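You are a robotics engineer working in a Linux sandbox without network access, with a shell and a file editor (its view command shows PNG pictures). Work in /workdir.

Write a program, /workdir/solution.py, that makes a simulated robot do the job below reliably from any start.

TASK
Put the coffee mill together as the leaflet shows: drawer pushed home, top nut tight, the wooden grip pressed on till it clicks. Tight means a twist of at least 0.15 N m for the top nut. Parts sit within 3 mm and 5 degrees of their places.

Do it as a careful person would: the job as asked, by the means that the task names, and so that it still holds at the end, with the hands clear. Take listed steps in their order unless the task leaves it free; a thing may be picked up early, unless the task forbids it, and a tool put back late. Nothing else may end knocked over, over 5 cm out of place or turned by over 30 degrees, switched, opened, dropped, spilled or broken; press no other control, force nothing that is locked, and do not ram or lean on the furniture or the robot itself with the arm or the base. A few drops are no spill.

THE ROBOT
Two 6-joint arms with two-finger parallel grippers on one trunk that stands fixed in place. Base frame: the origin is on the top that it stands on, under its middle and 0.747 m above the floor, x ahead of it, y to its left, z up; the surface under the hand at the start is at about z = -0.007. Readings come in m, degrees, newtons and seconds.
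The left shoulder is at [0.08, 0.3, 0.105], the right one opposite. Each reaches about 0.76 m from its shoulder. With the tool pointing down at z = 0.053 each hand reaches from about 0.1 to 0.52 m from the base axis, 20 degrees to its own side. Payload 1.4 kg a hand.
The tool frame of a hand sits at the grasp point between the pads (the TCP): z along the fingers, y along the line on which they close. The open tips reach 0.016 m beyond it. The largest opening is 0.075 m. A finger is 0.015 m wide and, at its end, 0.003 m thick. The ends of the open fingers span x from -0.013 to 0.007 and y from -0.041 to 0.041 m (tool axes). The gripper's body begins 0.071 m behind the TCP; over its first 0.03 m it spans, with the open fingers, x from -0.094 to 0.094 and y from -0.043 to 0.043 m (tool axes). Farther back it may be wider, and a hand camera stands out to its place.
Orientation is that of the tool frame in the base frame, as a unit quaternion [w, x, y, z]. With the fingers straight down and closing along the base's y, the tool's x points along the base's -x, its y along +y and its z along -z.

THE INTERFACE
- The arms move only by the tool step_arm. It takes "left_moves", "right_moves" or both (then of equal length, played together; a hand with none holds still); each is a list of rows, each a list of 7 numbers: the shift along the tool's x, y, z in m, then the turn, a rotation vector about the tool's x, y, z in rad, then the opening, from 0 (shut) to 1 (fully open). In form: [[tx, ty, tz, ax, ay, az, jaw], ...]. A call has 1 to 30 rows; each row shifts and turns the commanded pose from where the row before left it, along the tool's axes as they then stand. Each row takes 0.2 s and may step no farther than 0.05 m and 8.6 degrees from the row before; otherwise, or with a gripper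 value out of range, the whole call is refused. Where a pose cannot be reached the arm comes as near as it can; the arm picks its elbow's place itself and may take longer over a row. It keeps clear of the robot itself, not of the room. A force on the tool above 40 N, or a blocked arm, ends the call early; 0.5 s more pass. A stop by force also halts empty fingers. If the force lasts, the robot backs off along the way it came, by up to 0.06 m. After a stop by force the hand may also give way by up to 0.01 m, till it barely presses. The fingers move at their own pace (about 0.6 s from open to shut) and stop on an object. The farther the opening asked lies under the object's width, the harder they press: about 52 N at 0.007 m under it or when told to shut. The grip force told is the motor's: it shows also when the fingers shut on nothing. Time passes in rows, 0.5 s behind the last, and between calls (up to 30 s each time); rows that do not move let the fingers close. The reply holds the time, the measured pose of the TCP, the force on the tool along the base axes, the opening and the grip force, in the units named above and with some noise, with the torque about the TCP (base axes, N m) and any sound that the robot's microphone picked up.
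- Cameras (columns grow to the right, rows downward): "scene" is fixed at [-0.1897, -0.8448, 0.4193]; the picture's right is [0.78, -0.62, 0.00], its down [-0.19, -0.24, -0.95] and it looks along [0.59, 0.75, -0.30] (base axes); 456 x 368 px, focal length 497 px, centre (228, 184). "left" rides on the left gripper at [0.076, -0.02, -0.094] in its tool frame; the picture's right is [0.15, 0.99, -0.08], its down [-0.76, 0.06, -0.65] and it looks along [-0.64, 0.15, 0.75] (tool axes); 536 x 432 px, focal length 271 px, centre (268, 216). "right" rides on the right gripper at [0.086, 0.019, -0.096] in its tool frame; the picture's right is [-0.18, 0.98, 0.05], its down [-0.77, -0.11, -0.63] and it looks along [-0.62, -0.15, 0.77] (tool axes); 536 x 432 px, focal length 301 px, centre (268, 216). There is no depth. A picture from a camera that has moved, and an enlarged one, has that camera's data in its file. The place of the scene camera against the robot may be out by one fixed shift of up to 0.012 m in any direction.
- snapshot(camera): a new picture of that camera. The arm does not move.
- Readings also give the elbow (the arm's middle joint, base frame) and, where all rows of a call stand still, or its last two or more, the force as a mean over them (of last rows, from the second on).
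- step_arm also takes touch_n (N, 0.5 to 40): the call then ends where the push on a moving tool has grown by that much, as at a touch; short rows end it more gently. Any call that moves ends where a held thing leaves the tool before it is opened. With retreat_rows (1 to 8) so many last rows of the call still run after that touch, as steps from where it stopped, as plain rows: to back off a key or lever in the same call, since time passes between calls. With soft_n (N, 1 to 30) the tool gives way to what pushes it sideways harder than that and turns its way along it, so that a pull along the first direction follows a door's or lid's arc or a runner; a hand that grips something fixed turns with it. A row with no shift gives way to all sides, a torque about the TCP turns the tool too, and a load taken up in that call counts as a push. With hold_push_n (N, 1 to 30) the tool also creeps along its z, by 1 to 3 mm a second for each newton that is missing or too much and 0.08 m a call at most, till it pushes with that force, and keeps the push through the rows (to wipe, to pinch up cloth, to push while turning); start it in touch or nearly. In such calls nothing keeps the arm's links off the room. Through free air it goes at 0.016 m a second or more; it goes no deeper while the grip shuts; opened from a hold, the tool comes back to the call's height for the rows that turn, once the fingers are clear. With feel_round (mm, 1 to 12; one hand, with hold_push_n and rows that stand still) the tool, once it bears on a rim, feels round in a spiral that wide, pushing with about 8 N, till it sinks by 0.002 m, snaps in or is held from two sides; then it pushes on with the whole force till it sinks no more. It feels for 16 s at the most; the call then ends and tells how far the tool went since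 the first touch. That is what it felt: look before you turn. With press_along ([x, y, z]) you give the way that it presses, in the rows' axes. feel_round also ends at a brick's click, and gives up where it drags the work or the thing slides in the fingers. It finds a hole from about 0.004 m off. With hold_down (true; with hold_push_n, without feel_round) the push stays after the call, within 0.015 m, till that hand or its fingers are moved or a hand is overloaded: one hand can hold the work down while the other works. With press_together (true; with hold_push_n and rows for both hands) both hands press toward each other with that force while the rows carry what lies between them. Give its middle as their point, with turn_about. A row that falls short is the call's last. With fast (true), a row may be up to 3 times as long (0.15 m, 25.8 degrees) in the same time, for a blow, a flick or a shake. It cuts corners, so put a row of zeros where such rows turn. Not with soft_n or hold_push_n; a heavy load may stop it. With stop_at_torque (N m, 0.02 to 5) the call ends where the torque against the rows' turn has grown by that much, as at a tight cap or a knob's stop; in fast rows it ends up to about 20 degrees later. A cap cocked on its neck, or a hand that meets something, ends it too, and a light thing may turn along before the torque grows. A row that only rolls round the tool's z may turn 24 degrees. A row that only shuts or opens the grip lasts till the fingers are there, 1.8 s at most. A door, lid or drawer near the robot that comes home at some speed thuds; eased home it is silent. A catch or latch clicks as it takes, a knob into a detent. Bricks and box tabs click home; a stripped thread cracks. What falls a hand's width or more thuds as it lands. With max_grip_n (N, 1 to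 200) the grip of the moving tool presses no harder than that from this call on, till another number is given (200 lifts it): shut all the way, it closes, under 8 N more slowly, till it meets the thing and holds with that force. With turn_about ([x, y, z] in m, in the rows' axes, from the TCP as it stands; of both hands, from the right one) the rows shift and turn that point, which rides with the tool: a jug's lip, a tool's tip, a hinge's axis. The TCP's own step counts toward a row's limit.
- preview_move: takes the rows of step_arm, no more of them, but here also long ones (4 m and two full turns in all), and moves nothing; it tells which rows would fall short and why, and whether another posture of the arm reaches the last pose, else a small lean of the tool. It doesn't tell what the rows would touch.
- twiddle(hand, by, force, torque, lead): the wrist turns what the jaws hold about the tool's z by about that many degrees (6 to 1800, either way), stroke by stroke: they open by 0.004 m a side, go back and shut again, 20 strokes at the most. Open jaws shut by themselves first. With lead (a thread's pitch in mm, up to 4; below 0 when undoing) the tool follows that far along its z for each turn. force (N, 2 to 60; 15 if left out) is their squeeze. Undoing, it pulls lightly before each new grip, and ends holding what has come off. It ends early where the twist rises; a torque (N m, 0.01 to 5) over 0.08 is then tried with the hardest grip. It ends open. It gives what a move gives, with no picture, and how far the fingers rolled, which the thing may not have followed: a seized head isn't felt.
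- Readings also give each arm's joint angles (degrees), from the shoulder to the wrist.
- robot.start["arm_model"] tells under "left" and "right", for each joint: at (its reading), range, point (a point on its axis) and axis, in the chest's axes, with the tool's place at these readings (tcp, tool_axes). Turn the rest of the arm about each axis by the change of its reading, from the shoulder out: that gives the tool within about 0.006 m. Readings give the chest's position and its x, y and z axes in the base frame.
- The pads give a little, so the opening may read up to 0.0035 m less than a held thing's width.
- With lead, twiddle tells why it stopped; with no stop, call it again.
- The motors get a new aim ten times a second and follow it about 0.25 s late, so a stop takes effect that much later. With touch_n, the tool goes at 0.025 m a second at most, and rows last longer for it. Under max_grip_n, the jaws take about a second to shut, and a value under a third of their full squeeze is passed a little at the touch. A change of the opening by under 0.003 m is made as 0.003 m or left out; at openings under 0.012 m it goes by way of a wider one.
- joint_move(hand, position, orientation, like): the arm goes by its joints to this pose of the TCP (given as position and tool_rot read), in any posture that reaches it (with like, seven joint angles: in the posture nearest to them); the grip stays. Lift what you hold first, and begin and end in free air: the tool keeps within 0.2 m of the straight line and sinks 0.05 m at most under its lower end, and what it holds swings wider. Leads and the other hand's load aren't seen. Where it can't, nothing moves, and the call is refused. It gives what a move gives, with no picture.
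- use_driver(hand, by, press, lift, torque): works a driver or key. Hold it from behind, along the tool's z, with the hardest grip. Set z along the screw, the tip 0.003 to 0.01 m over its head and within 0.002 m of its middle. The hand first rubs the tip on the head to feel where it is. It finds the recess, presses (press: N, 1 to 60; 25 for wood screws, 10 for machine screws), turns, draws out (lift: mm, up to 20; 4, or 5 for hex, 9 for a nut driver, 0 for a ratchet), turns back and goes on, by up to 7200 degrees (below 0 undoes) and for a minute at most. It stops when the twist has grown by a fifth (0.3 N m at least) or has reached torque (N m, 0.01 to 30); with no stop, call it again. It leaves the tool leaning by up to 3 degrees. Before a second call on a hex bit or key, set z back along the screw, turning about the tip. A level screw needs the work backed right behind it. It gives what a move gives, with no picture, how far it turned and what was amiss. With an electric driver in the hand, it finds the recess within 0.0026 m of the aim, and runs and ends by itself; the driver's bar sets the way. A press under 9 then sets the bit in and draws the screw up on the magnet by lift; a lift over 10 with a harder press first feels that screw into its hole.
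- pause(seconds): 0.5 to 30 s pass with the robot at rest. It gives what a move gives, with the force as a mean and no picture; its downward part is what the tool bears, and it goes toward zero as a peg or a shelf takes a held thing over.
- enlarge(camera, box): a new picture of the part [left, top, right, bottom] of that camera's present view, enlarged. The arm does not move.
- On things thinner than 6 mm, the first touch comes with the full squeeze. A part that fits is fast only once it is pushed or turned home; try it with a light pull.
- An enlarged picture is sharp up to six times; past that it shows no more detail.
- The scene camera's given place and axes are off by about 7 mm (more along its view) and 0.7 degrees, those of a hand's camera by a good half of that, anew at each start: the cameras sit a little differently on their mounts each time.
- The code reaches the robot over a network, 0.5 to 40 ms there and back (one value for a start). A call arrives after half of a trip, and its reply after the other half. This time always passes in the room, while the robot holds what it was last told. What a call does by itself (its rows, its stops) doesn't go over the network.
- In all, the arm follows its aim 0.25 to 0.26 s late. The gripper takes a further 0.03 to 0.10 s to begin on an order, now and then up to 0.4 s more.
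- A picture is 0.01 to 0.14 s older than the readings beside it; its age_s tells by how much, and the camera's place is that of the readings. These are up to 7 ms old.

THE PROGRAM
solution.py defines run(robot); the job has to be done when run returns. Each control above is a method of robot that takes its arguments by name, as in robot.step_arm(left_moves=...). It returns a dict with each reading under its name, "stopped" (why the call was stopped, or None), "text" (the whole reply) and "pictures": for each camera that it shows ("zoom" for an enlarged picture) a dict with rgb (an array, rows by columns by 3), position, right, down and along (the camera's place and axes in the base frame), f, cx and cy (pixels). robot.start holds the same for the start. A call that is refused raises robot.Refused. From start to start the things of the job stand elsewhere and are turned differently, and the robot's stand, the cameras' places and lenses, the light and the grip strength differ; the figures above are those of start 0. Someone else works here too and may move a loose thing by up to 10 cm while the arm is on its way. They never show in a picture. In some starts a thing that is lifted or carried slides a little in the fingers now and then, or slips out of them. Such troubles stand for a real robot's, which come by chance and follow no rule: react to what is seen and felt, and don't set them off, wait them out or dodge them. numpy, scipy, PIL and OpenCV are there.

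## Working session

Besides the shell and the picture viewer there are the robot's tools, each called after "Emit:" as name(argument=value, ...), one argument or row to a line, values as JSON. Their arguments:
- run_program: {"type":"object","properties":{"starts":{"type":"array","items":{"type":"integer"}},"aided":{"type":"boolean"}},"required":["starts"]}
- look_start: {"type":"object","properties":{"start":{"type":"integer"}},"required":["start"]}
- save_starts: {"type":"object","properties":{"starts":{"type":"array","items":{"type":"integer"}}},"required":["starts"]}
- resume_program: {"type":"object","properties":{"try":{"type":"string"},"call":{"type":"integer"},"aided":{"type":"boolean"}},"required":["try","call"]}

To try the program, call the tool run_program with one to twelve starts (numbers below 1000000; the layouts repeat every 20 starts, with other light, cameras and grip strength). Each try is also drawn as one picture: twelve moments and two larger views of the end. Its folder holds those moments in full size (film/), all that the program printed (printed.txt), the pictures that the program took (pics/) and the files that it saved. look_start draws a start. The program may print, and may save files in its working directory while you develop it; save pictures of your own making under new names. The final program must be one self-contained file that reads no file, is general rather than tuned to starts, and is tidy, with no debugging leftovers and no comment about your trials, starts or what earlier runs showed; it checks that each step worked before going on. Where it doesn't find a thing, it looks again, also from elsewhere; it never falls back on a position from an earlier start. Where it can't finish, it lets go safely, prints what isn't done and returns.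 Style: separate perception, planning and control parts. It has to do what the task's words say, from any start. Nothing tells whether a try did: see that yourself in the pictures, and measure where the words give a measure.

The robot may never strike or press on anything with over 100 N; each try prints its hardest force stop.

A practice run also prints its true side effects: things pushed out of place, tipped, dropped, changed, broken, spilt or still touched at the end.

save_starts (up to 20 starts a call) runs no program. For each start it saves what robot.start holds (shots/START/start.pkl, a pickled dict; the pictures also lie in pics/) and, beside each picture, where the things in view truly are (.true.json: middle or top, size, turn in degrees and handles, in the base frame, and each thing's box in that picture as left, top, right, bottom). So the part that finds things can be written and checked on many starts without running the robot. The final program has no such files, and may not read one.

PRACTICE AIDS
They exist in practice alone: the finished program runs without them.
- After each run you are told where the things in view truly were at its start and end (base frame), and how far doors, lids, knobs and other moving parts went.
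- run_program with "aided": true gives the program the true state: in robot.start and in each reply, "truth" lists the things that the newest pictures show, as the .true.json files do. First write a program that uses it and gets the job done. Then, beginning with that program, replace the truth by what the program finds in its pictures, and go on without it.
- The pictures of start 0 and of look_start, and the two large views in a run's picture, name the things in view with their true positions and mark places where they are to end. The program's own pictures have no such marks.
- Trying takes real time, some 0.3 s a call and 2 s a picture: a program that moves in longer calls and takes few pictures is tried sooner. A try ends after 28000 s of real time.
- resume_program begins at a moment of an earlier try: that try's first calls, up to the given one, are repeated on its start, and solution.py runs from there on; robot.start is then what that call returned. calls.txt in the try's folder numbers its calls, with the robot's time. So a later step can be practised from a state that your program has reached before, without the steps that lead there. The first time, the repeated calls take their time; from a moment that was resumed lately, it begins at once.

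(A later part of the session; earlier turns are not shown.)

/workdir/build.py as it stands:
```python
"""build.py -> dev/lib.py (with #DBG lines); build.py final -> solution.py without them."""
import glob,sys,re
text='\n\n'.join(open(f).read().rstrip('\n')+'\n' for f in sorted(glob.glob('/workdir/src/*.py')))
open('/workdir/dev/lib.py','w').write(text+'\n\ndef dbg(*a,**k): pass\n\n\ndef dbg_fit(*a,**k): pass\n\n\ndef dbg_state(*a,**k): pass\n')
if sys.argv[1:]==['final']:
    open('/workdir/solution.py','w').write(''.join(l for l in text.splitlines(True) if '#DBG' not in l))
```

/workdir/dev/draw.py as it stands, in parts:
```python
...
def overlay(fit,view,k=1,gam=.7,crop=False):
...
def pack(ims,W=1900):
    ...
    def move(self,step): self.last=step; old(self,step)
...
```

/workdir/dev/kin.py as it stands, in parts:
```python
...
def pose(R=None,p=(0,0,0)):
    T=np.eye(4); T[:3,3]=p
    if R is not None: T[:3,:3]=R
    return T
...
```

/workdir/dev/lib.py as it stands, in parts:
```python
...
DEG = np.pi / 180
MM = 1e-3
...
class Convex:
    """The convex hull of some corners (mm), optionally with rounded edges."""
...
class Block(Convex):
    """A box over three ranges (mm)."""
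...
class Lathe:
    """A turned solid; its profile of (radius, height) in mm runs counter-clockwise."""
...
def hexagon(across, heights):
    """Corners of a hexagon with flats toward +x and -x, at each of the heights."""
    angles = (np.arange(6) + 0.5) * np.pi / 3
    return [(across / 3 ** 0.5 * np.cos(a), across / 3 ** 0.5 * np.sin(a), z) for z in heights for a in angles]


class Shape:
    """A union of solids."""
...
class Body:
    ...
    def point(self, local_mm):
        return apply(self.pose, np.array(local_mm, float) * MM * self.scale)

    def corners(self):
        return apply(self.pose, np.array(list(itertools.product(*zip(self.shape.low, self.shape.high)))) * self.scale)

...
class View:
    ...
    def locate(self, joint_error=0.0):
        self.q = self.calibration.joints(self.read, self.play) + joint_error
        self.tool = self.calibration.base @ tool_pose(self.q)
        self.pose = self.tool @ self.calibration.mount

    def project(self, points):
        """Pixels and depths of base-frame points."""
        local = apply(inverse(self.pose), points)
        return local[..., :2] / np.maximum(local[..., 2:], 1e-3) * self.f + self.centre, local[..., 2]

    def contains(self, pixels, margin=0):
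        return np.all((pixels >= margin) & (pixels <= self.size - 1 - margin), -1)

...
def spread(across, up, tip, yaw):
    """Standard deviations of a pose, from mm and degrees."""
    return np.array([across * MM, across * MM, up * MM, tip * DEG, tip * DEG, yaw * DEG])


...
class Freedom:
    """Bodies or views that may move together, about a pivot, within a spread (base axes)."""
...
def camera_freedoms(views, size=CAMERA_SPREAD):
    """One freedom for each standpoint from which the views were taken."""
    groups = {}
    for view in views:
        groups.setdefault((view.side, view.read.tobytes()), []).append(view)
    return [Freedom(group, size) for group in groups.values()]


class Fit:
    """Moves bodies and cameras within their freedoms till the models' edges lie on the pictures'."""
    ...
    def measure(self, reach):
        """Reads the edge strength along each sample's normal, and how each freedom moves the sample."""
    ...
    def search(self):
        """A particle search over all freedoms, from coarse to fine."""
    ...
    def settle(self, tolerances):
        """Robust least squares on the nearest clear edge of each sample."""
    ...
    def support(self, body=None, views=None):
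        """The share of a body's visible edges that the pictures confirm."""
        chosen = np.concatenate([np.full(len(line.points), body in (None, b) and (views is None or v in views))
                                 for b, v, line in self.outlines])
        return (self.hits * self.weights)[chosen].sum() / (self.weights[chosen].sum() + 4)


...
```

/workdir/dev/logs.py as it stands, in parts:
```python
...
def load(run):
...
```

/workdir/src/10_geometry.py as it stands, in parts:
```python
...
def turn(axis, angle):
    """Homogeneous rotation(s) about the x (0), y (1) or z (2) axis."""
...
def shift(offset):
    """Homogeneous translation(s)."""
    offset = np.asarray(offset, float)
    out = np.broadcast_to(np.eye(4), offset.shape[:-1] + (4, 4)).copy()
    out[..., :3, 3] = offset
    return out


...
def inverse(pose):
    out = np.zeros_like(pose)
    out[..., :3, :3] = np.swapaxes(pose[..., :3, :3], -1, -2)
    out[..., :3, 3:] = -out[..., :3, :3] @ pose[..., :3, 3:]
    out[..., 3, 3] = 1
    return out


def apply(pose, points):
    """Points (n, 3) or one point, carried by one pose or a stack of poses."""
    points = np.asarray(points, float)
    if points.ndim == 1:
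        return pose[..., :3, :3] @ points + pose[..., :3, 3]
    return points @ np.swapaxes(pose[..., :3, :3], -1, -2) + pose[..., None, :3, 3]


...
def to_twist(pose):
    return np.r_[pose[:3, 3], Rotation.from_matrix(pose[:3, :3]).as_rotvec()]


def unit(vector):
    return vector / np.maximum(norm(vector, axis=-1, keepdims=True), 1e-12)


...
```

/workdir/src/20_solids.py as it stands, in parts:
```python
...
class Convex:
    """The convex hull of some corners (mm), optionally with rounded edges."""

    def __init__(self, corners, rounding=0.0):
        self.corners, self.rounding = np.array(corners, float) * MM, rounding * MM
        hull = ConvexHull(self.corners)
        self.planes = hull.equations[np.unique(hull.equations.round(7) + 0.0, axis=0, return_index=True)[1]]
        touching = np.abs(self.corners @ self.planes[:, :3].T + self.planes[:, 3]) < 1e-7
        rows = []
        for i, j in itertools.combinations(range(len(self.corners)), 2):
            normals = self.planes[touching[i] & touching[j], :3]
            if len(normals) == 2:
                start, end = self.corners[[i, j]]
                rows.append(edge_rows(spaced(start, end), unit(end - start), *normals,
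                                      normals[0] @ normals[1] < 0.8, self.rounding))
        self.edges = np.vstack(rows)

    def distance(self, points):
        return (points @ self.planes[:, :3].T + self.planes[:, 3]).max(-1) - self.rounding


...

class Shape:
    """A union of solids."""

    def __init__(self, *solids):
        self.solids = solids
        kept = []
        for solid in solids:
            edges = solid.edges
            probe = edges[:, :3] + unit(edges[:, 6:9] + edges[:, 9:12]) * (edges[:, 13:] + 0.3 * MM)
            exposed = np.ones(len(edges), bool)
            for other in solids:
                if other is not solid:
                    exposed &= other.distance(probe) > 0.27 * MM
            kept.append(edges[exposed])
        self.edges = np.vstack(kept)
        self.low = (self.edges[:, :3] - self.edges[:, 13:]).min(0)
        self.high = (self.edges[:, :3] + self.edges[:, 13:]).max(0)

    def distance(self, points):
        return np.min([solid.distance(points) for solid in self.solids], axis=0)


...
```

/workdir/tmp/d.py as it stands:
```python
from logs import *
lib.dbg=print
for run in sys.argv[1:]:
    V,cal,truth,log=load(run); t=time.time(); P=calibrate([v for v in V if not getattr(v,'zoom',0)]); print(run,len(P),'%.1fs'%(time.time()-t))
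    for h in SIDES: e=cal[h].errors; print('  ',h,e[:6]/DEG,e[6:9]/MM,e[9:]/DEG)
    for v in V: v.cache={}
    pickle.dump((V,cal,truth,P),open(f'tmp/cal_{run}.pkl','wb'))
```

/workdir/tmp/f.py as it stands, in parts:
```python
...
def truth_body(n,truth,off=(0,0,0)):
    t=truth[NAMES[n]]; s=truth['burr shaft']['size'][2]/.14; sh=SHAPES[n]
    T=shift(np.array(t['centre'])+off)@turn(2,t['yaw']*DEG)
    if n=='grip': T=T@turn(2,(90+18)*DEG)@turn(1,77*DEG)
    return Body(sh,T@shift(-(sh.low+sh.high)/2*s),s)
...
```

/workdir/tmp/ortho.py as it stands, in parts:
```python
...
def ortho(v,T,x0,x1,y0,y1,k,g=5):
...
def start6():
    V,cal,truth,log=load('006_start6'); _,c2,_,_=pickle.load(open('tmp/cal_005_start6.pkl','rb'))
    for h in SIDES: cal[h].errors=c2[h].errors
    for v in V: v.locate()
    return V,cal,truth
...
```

View /workdir/tmp/m.png

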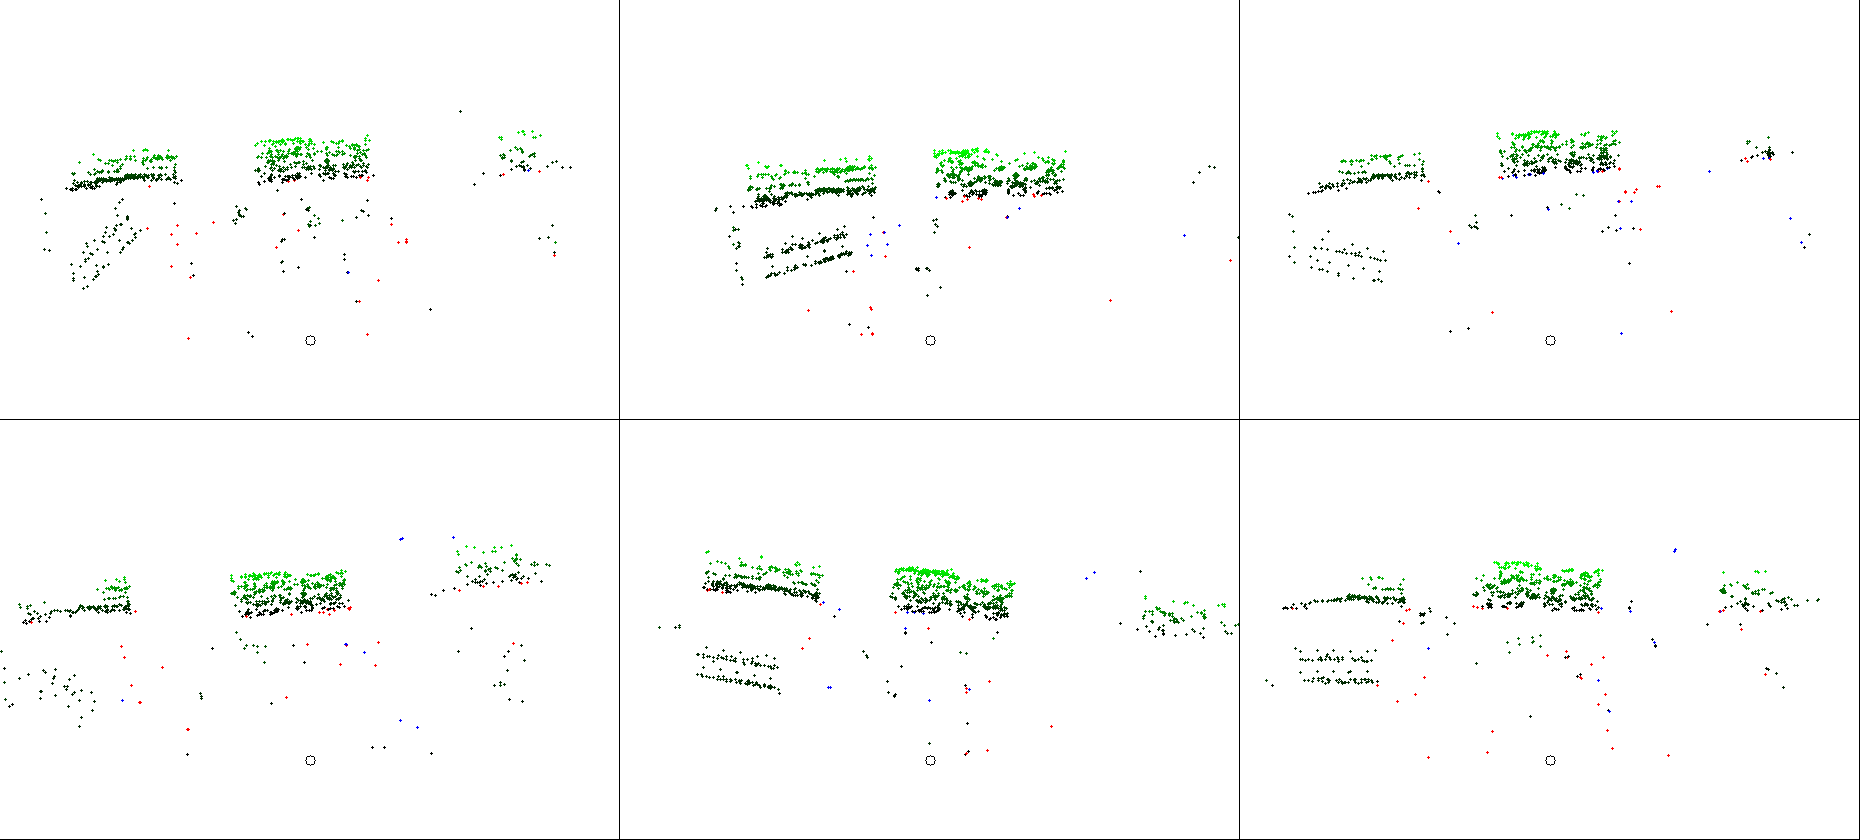

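```bash
cd /workdir && cat > tmp/sz.py <<'E'
import json,glob,numpy as np,collections
S={}
for s in range(20):
    d={}
    for f in glob.glob(f'shots/{s}/**/*.true.json',recursive=True):
        j=json.load(open(f)); 
        for t in (j if isinstance(j,list) else j.get('things',j.get('truth'))): d[t['name']]=t
    S[s]=d
import pickle; pickle.dump(S,open('tmp/truths.pkl','wb'))
names=['mill body','mill drawer','burr shaft','ring burr','copper hopper','hopper lid','thrust collar','crank','top nut','crank grip','burr holder']
sc=np.ones(20)
for it in range(20):
    m={n:np.mean([np.array(S[s][n]['size'])/sc[s] for s in S if n in S[s]],0) for n in names}
    sc=np.array([sum(np.dot(S[s][n]['size'],m[n]) for n in names if n in S[s])/sum(m[n]@m[n] for n in names if n in S[s]) for s in S]); sc/=sc[6]
print(sc.round(3))
for n in names: print(n,(m[n]*1000).round(2),sum(n in S[s] for s in S))
E
python3 tmp/sz.py; cat > tmp/dims.py <<'E'
from logs import *
import draw
sys.path.insert(0,'tmp'); from ortho import start6; from f import NAMES,truth_body
def fit_dims(make,P,bodies,vs,free,sd=1.5,fixed=(),blockers=(),rounds=(6,4,3,2,1.5,1,1)):
    """make(**P)->list of shapes, one per body"""
    P=dict(P); P0=dict(P); keys=[k for k in P if k not in fixed]
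    def setp():
        for b,s in zip(bodies,make(**P)): b.shape=s
    setp()
    F=Fit(bodies,vs,free,blockers); F.measure(None); F.move(F.search())
    for tol in rounds:
        F.measure(3*tol); cols=[]
        for k in keys:
            for eps in (1e-4,-1e-4,None):
                if eps is None: cols.append(np.zeros(len(F.slopes))); break
                S=dict(zip(bodies,make(**{**P,k:P[k]+eps})))
                if all(S[b].edges.shape==b.shape.edges.shape and abs(S[b].edges[:,:3]-b.shape.edges[:,:3]).max()<1e-5 for b in bodies):
                    c=[]
                    for b,v,l in F.outlines:
                        d=(S[b].edges-b.shape.edges)[l.rows]/eps*sd*b.scale
                        out=unit(l.points-apply(b.pose,b.shape.edges[l.rows,:3]*b.scale))
                        c.append(((d[:,:3]@b.pose[:3,:3].T+d[:,13:]*out)*l.slopes).sum(1))
                    cols.append(np.concatenate(c)); break
        n=len(F.state); sl=F.slopes; st=F.state
        F.slopes=np.c_[sl,np.array(cols).T]; F.state=np.r_[st,[(P[k]-P0[k])/sd for k in keys]]
        step=F.settle((tol,tol)); sig=np.sqrt(np.diag(F.variance))[n:]*sd; F.slopes=sl; F.state=st; F.move(step[:n])
        for k,d in zip(keys,step[n:]): P[k]+=d*sd
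        setp()
    F.measure(4); F.settle((1,)); F.last=None
    print('  support %.2f'%F.support(),' '.join('%s=%.1f%s'%(k,P[k],'?' if s>.4 else '') for k,s in zip(keys,sig)))
    return F,P
M={}
M['mill']=(lambda bx,by,bh,tx,ty,t0,t1,wx,wy,ox,oz,ri,ro,sz,ci,co,sl,rr:[Shape(Block((-bx,bx),(-by,by),(0,bh),rr),Block((-tx,tx),(-ty,ty),(t0,t1),rr),Block((-wx,-ox),(-wy,wy),(bh,t0)),Block((ox,wx),(-wy,wy),(bh,t0)),Block((-ox,ox),(-wy,-44),(oz,t0)),Block((-ox,ox),(44,wy),(bh,t0)),Lathe([(ri,t1),(ro,t1),(ro,sz-co),(ro-co,sz),(ri+ci,sz),(ri,sz-ci)],slot=sl))],
  dict(bx=63,by=62,bh=8.1,tx=61,ty=60,t0=78,t1=91,wx=55,wy=54,ox=29.5,oz=45,ri=21.1,ro=29.3,sz=103,ci=1.5,co=1.5,sl=4.5,rr=2),('bx','by','sz','sl'))
M['drawer']=(lambda fx,fy,fz,wo,wi,L,wz,bz,bt,kz,kr,k1,k2:[Shape(Block((-fx,fx),(0,fy),(0,fz)),Block((-wo,-wi),(fy,L),(0,wz)),Block((wi,wo),(fy,L),(0,wz)),Block((-wi,wi),(L-bt,L),(0,bz)),Block((-wi,wi),(fy,L-bt),(0,4)),Lathe([(0,0),(3,0),(3,5),(kr,k1),(kr,k2),(4.5,114-L),(0,114-L)],(0,0,kz),np.pi/2))],
  dict(fx=28.5,fy=7,fz=35,wo=28,wi=23,L=99,wz=34,bz=33.5,bt=5,kz=17.5,kr=7.5,k1=8,k2=12),())
M['shaft']=(lambda c0,cr,c1,c2,c2r,r,h0,af,h1,tr,t1,tt:[Shape(Lathe([(0,0),(3,0),(3,c0),(cr,c0),(cr,c1),(c2r,c2),(r,c2),(r,h0),(0,h0)]),Convex(hexagon(af,(h0,h1))+hexagon(5.5,(h1+2.5,))),Lathe([(0,h1+2.5),(tr,h1+2.5),(tr,t1),(tt,140),(0,140)]))],
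  dict(c0=19.5,cr=13.2,c1=22,c2=45,c2r=5.8,r=4.5,h0=118,af=7.5,h1=127,tr=2.6,t1=138.2,tt=1.7),())
M['ring']=(lambda r,h,ri,l,w,l0,l1,rb,zb:[Shape(Lathe([(15,0),(r,0),(r,h),(ri,h),(rb,zb)]),Block((20,l),(-w,w),(l0,l1)),Block((-l,-20),(-w,w),(l0,l1)))],dict(r=20.5,h=21,ri=17.4,l=27.5,w=2.9,l0=3,l1=11,rb=14,zb=4),('h',))
M['hopper']=(lambda a,ai,z1,r2,r3,R,Ri,H,hr,hi,hz,nr,nz:[Shape(Lathe([(ai,0),(a,0),(a,z1),(r2,33),(r3,46),(R,H),(Ri,H),(r3-2,46),(r2-2,34),(nr,nz),(ai,nz-2)]),Lathe([(hi,hz-12),(hr,hz-12),(hr,hz),(hi,hz)]))],dict(a=33,ai=30.5,z1=24,r2=38,r3=41.5,R=43,Ri=41,H=61,hr=9.6,hi=5.6,hz=55,nr=26,nz=22),('H',))
M['lid']=(lambda R,d0,d1,d2,br,H,hi:[Shape(Lathe([(hi,d0),(R,d0),(R,d1),(br,d2),(br,H),(hi,H)]))],dict(R=43.5,d0=4,d1=7,d2=8,br=11,H=22,hi=5.3),('H',))
M['collar']=(lambda r,h,hi,c:[Shape(Lathe([(hi,0),(r,0),(r,h),(hi+c,h),(hi,h-c)]))],dict(r=13.7,h=10.6,hi=5.1,c=1.1),())
M['crank']=(lambda hi,r,h,w,b0,b1,er,eh,pr,p1,L,H:[Shape(Lathe([(hi,0),(r,0),(r,h),(hi,h)]),Block((9,74),(-w,w),(b0,b1),.8),Lathe([(0,0),(er,0),(er,eh),(pr,eh),(pr,p1),(1.8,H),(0,H)],(L,0,0)))],dict(hi=4.3,r=10.8,h=11,w=5.6,b0=2.5,b1=8.5,er=8.4,eh=10.9,pr=2.9,p1=26,L=80,H=27.6),())
M['nut']=(lambda r,z0,z1,c,H,rb:[Shape(Lathe([(0,0),(rb,0),(rb,z0),(r,z0),(r,z1),(c,H),(0,H)]))],dict(r=11.9,z0=4,z1=16.6,c=10.4,H=18.2,rb=8),())
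M['grip']=(lambda a,b,c,d,e,f,g,H:[Shape(Lathe([(0,0),(a,0),(b,6),(c,14),(d,19.5),(e,26),(f,31.5),(g,H),(0,H)]))],dict(a=8.1,b=7.6,c=11.2,d=13,e=13.5,f=10.3,g=5,H=35),())
if __name__=='__main__':
    V,cal,truth=start6(); ims=[]
    for n in sys.argv[1:]:
        tags={'mill':['mill body','seat'],'shaft':['burr shaft','tip','cone']}.get(n,[NAMES[n]])
        vs=[v for v in V if v.tag in tags and (v.zoom or n=='mill')]
        if n=='mill': vs+=pickle.load(open('tmp/cal_005_start6.pkl','rb'))[0][2::5]
        for v in vs: v.locate()
        b=truth_body(n,truth,(0.001,0.003,-0.002)); p0=truth_body(n,truth).pose; print(n)
        F,P=fit_dims(M[n][0],M[n][1],[b],vs,[Freedom([b],spread(4,2.5,.5 if n!='grip' else 5,2 if n!='grip' else 10),b.corners().mean(0))]+camera_freedoms(vs,spread(.4,.4,.06,.06)),fixed=M[n][2])
        print('  at',p0[:2,3],'off',(b.pose[:3,3]-p0[:3,3])/MM,to_twist(b.pose@inverse(p0))[3:]/DEG)
        ims+=[draw.overlay(F,v,.85,crop=True) for v in (vs if n not in('shaft','mill') else vs[2::2] if n=='shaft' else vs[1::4])]
    cv2.imwrite('tmp/m.png',draw.pack(ims)[...,::-1])
E
./py tmp/dims.py mill drawer shaft ring hopper lid collar crank nut grip
```

```text
[1.007 0.994 0.97  1.016 1.012 0.978 1.    0.984 1.001 1.034 1.    0.983
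 1.026 0.998 0.993 1.014 1.011 1.023 0.987 1.012]
mill body [125.82 123.88 102.92] 20
mill drawer [ 57.25 114.44  35.05] 19
burr shaft [ 27.69  27.69 140.14] 20
ring burr [55.26 41.29 20.96] 19
copper hopper [85.86 85.86 61.06] 20
hopper lid [87.75 85.46 21.9 ] 20
thrust collar [28.59 27.26 10.88] 18
crank [98.88 21.55 27.69] 20
top nut [23.82 23.82 18.1 ] 19
crank grip [26.75 26.75 34.83] 19
burr holder [57.22 57.22 24.75] 19
mill
  support 0.81 bh=9.7 tx=61.0 ty=61.0 t0=78.4 t1=90.1 wx=53.2 wy=52.6 ox=29.5? oz=45.0? ri=21.1 ro=29.4 ci=1.1 co=1.9 rr=3.4
  at [ 0.41 -0.06] off [-2.49  7.   -3.08] [0.04 0.83 0.66]
drawer
  support 0.87 fx=28.3 fy=7.3 fz=34.3 wo=28.4 wi=23.8 L=96.8 wz=32.8 bz=31.0 bt=4.7 kz=18.9 kr=7.3 k1=9.6 k2=14.4
  at [0.33 0.08] off [-7.78  4.33 -0.5 ] [0.07 0.58 0.91]
shaft
  support 0.75 c0=20.7 cr=13.0 c1=24.1 c2=47.6 c2r=5.6 r=4.8 h0=118.5 af=7.6 h1=127.4 tr=2.9 t1=138.4 tt=1.9
  at [ 0.44 -0.18] off [-1.27  7.76 -2.98] [0.23 0.67 0.2 ]
ring
  support 0.83 r=20.6 ri=17.6 l=27.5 w=2.6 l0=3.1 l1=11.1 rb=12.7 zb=2.6
  at [ 0.29 -0.12] off [-2.99  4.62 -1.43] [-0.02  0.79  0.69]
hopper
  support 0.75 a=33.7 ai=30.3 z1=22.7 r2=39.1 r3=42.0 R=42.8 Ri=40.8 hr=9.9 hi=5.4 hz=55.4 nr=26.9 nz=21.4?
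  at [0.42 0.23] off [-8.54  6.73 -2.27] [0.15 0.87 0.57]
lid
  support 0.91 R=43.7 d0=5.8 d1=8.7 d2=8.8 br=11.4 hi=5.5
  at [0.43 0.08] off [-6.42  6.34 -3.49] [0.04 0.73 0.11]
collar
  support 0.96 r=14.0 h=10.5 hi=5.2 c=1.1
  at [ 0.23 -0.13] off [-2.26  3.53 -0.19] [ 0.01  0.73 -0.08]
crank
  support 0.89 hi=4.1 r=10.3 h=11.2 w=5.5 b0=0.3? b1=7.3 er=8.4 eh=8.1 pr=2.9 p1=25.4 L=80.4 H=27.1
  at [ 0.38 -0.28] off [ 0.15  7.31 -2.18] [-0.05  0.89  0.92]
nut
  support 0.64 r=11.6 z0=4.6? z1=15.7? c=10.1 H=18.0? rb=7.4?
  at [ 0.2  -0.23] off [-1.91  2.59  0.81] [ 0.1  -0.06 -0.05]
grip
  support 0.90 a=8.5 b=8.1 c=11.5 d=12.9 e=12.9 f=10.2 g=5.2? H=34.1
  at [ 0.12 -0.15] off [-3.1   0.69  1.55] [1.13 1.11 0.96]
```

View /workdir/tmp/m.png

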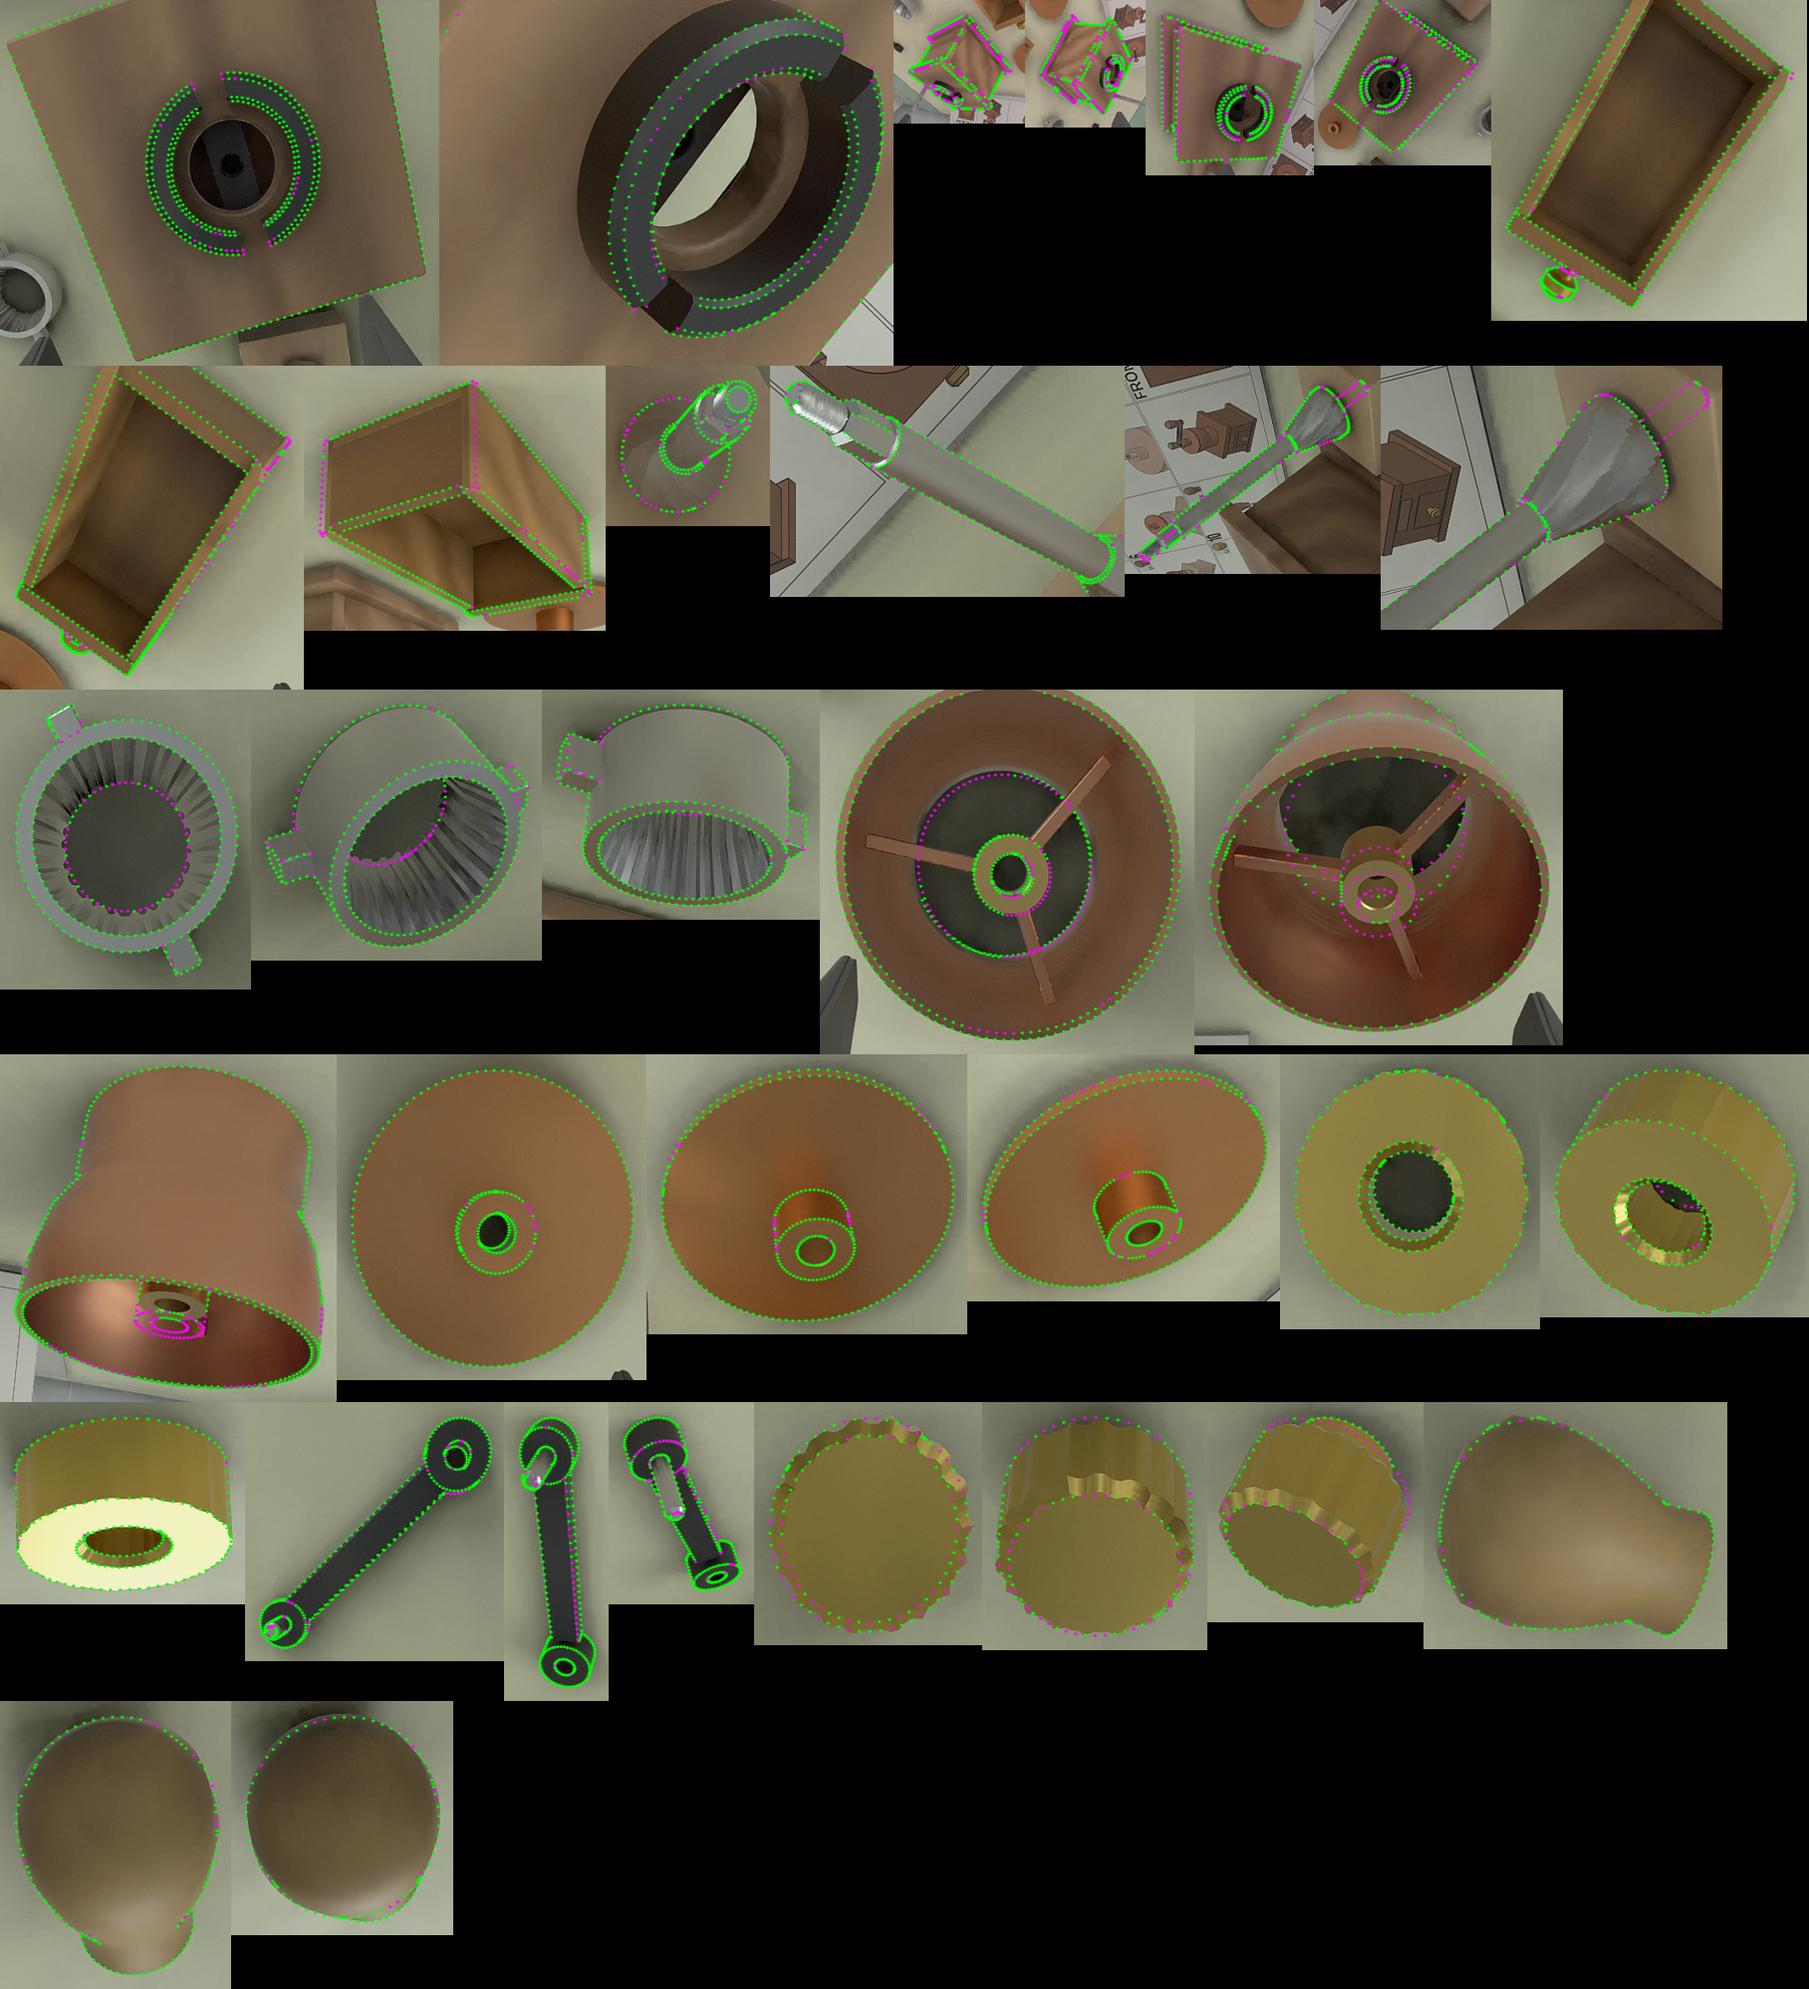

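```bash
cd /workdir && ./py tmp/d.py 005_start2 | tail -2; cat > tmp/g.py <<'E'
from logs import *
import draw
sys.path.insert(0,'tmp'); from ortho import *; from f import NAMES,truth_body; from dims import *
V,cal,truth=start6(); ims=[]
vs=[v for v in V if v.tag=='mill drawer' and v.zoom]
b=truth_body('drawer',truth,(-.007,.004,-.002)); F,P=fit_dims(*M['drawer'][:2],[b],vs,[Freedom([b],spread(4,2.5,.5,2))]+camera_freedoms(vs,spread(.4,.4,.06,.06)))
ims.append(ortho(vs[0],b.pose@shift([0,0,.0328])@turn(2,np.pi/2),-20,105,-34,34,6))
ims.append(ortho(vs[2],b.pose@shift([0,.0968,0])@turn(0,np.pi/2),-34,34,-6,42,8))
print([apply(inverse(b.pose),v.pose[:3,3]) for v in vs])
ims.append(ortho(vs[2],b.pose@shift([.0284*np.sign(apply(inverse(b.pose),vs[2].pose[:3,3])[0]),0,0])@turn(2,np.pi/2)@turn(0,np.pi/2),-5,105,-6,42,5))
V,cal,_,P=pickle.load(open('tmp/cal_005_start2.pkl','rb')); truth=pickle.load(open('tmp/truths.pkl','rb'))[2]
b=truth_body('mill',truth); b.scale=.97; vs=V[2::3]
P0={**M['mill'][1],**dict(bh=9.7,ty=61,t1=90.1,wx=53.2,wy=52.6,rr=3.2)}
F,P=fit_dims(M['mill'][0],P0,[b],vs,[Freedom([b],spread(6,4,.7,2))]+camera_freedoms(vs,spread(.3,.3,.05,.05)),fixed=M['mill'][2])
vs=sorted(V,key=lambda v:unit(apply(inverse(b.pose),v.pose[:3,3])-[0,-.053,.03])[1]+3*(not v.contains(v.project(b.point([0,-53,30]))[0])))
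for v in vs[:3]: ims.append(ortho(v,b.pose@np.diag([.97,.97,.97,1])@shift([0,-.053,0])@turn(0,np.pi/2),-68,68,-10,105,4.5))
cv2.imwrite('tmp/m.png',draw.pack(ims)[...,::-1])
E
./py tmp/g.py
```

```text
   left [ 0.21  0.04 -0.05  1.51  0.42 -0.53] [ 1.31 -1.88  2.19] [-0.42 -0.13 -0.18  0.05 -0.03  0.    0.02  0.26  0.  ]
   right [ 0.12  0.55 -0.02  0.87 -0.09 -2.1 ] [ 1.15 -0.91  5.03] [-0.22  0.3   0.18 -0.05  0.03 -0.   -0.03 -0.25  0.  ]
  support 0.87 fx=28.3 fy=7.3 fz=34.3 wo=28.4 wi=23.8 L=96.8 wz=32.8 bz=31.0 bt=4.7 kz=18.8 kr=7.3 k1=9.7 k2=14.4
[array([-0.02,  0.05,  0.24]), array([0.03, 0.16, 0.2 ]), array([0.1 , 0.22, 0.11])]
  support 0.75 bh=15.3 tx=61.4 ty=61.2 t0=79.8 t1=92.0 wx=52.7 wy=53.2 ox=29.5 oz=49.9 ri=21.2 ro=29.2 ci=-0.1 co=0.2 rr=6.9
```

View /workdir/tmp/m.png

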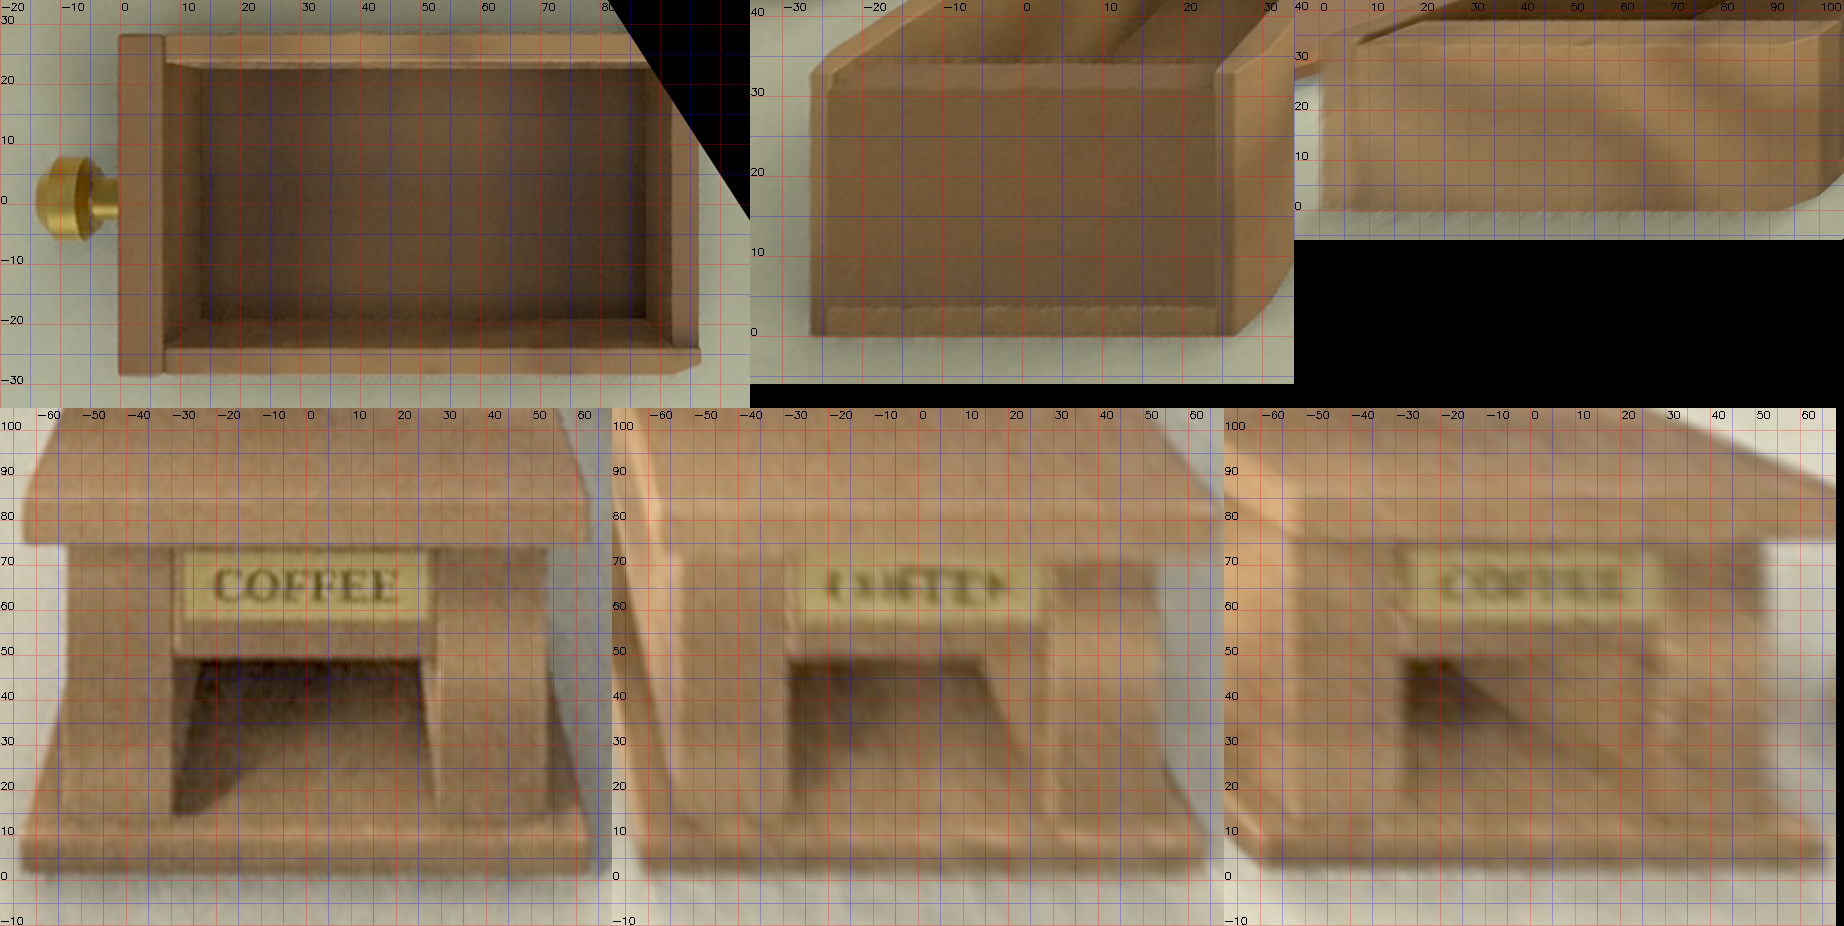

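```bash
cd /workdir && python3 - <<'E'
p='src/20_solids.py'; s=open(p).read()
s=s.replace('''    """The convex hull of some corners (mm), optionally with rounded edges."""

    def __init__(self, corners, rounding=0.0):
        self.corners, self.rounding = np.array(corners, float) * MM, rounding * MM
''','''    """The convex hull of some corners (mm), optionally with rounded edges or a bore along z."""

    def __init__(self, corners, rounding=0.0, bore=0.0):
        self.corners, self.rounding, self.bore = np.array(corners, float) * MM, rounding * MM, bore * MM
''').replace('''        return (points @ self.planes[:, :3].T + self.planes[:, 3]).max(-1) - self.rounding
''','''        signed = (points @ self.planes[:, :3].T + self.planes[:, 3]).max(-1) - self.rounding
        return np.maximum(signed, self.bore - np.hypot(points[..., 0], points[..., 1])) if self.bore else signed
''')
s=s.replace('''class Shape:''','''def rectangles(*levels):
    """Corners of centred rectangles, each given by its half sizes and height."""
    return [(i * x, j * y, z) for x, y, z in levels for i in (-1, 1) for j in (-1, 1)]


class Shape:''')
open(p,'w').write(s)
E
python3 build.py; cat > tmp/g.py <<'E'
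from logs import *
import draw
sys.path.insert(0,'tmp'); from ortho import *; from f import NAMES,truth_body; from dims import *
def mill(bx,by,b0,b1,bh,bc,bd,tx,ty,t0,t2,t1,tc,wx,wy,ox,oz,ri,ro,sz,ci,co,hr,brz,brw,brh):
    s=Shape(Convex(rectangles((bx-bd,by-bd,0),(bx,by,b0),(bx,by,b1),(bx-bc,by-bc,bh))),Convex(rectangles((tx,ty,t0),(tx,ty,t2),(tx-tc,ty-tc,t1)),bore=31),
      Block((-wx,-ox),(-wy,wy),(bh,t0)),Block((ox,wx),(-wy,wy),(bh,t0)),Block((-ox,ox),(-wy,-44),(oz,t0)),Block((-ox,ox),(44,wy),(bh,t0)),
      Lathe([(hr,t0),(32,t0),(32,t1),(ro,t1),(ro,sz-co),(ro-co,sz),(ri+ci,sz),(ri,sz-ci),(ri,t1),(hr,t1)],slot=4.5),
      Lathe([(brh,brz-8),(brw-1,brz-8),(brw-1,brz),(brh,brz)]),Convex(rectangles((ox,brw,brz-8),(ox,brw,brz)),bore=5.5))
    return [s,s]
P0=dict(bx=62.9,by=61.9,b0=1.5,b1=10.5,bh=14,bc=3,bd=1.5,tx=61,ty=61,t0=80,t2=87.5,t1=91,tc=3,wx=53,wy=53,ox=29.5,oz=50,ri=21.1,ro=29.4,sz=102.9,ci=1.1,co=1.9,hr=15.5,brz=68,brw=8,brh=3.5)
V,cal,truth=start6(); ims=[]
vs=[v for v in V if v.tag in('mill body','seat')]+pickle.load(open('tmp/cal_005_start6.pkl','rb'))[0][2::5]
b=truth_body('mill',truth,(-.002,.007,-.003)); F,P=fit_dims(mill,P0,[b],vs,[Freedom([b],spread(2,2,.7,1))]+camera_freedoms(vs,spread(.3,.3,.05,.05)),fixed=('sz',),sd=1,rounds=(3,2,1.5,1,1))
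ims+=[draw.overlay(F,v,1,crop=True) for v in vs[1:12:2]]
V,cal,_,_=pickle.load(open('tmp/cal_005_start2.pkl','rb')); truth=pickle.load(open('tmp/truths.pkl','rb'))[2]
b=truth_body('mill',truth); b.scale=.97; vs=V[2::2]
F,P=fit_dims(mill,P,[b],vs,[Freedom([b],spread(6,4,.7,2))]+camera_freedoms(vs,spread(.3,.3,.05,.05)),fixed=('sz',),sd=1,rounds=(4,3,2,1.5,1,1))
ims+=[draw.overlay(F,v,2,crop=True) for v in vs[1::9]]
cv2.imwrite('tmp/m.png',draw.pack(ims)[...,::-1])
E
./py tmp/g.py
```

```text
  support 0.75 bx=62.2 by=62.0 b0=3.0 b1=10.4? bh=13.0 bc=0.1 bd=3.0? tx=60.5 ty=60.6 t0=79.7 t2=87.2? t1=89.6 tc=0.4 wx=53.0 wy=52.7 ox=29.6? oz=49.4 ri=21.0 ro=29.3 ci=1.1 co=1.9 hr=16.0 brz=68.7 brw=7.7 brh=3.9
  support 0.71 bx=62.1 by=54.7 b0=4.8 b1=10.4? bh=7.0 bc=-0.5 bd=4.2 tx=60.4 ty=60.5 t0=81.9 t2=88.7? t1=91.6 tc=0.4 wx=52.9 wy=53.0 ox=29.3 oz=50.1 ri=21.5 ro=29.2 ci=-0.1 co=-0.1 hr=15.6 brz=69.8 brw=8.1 brh=5.0
```

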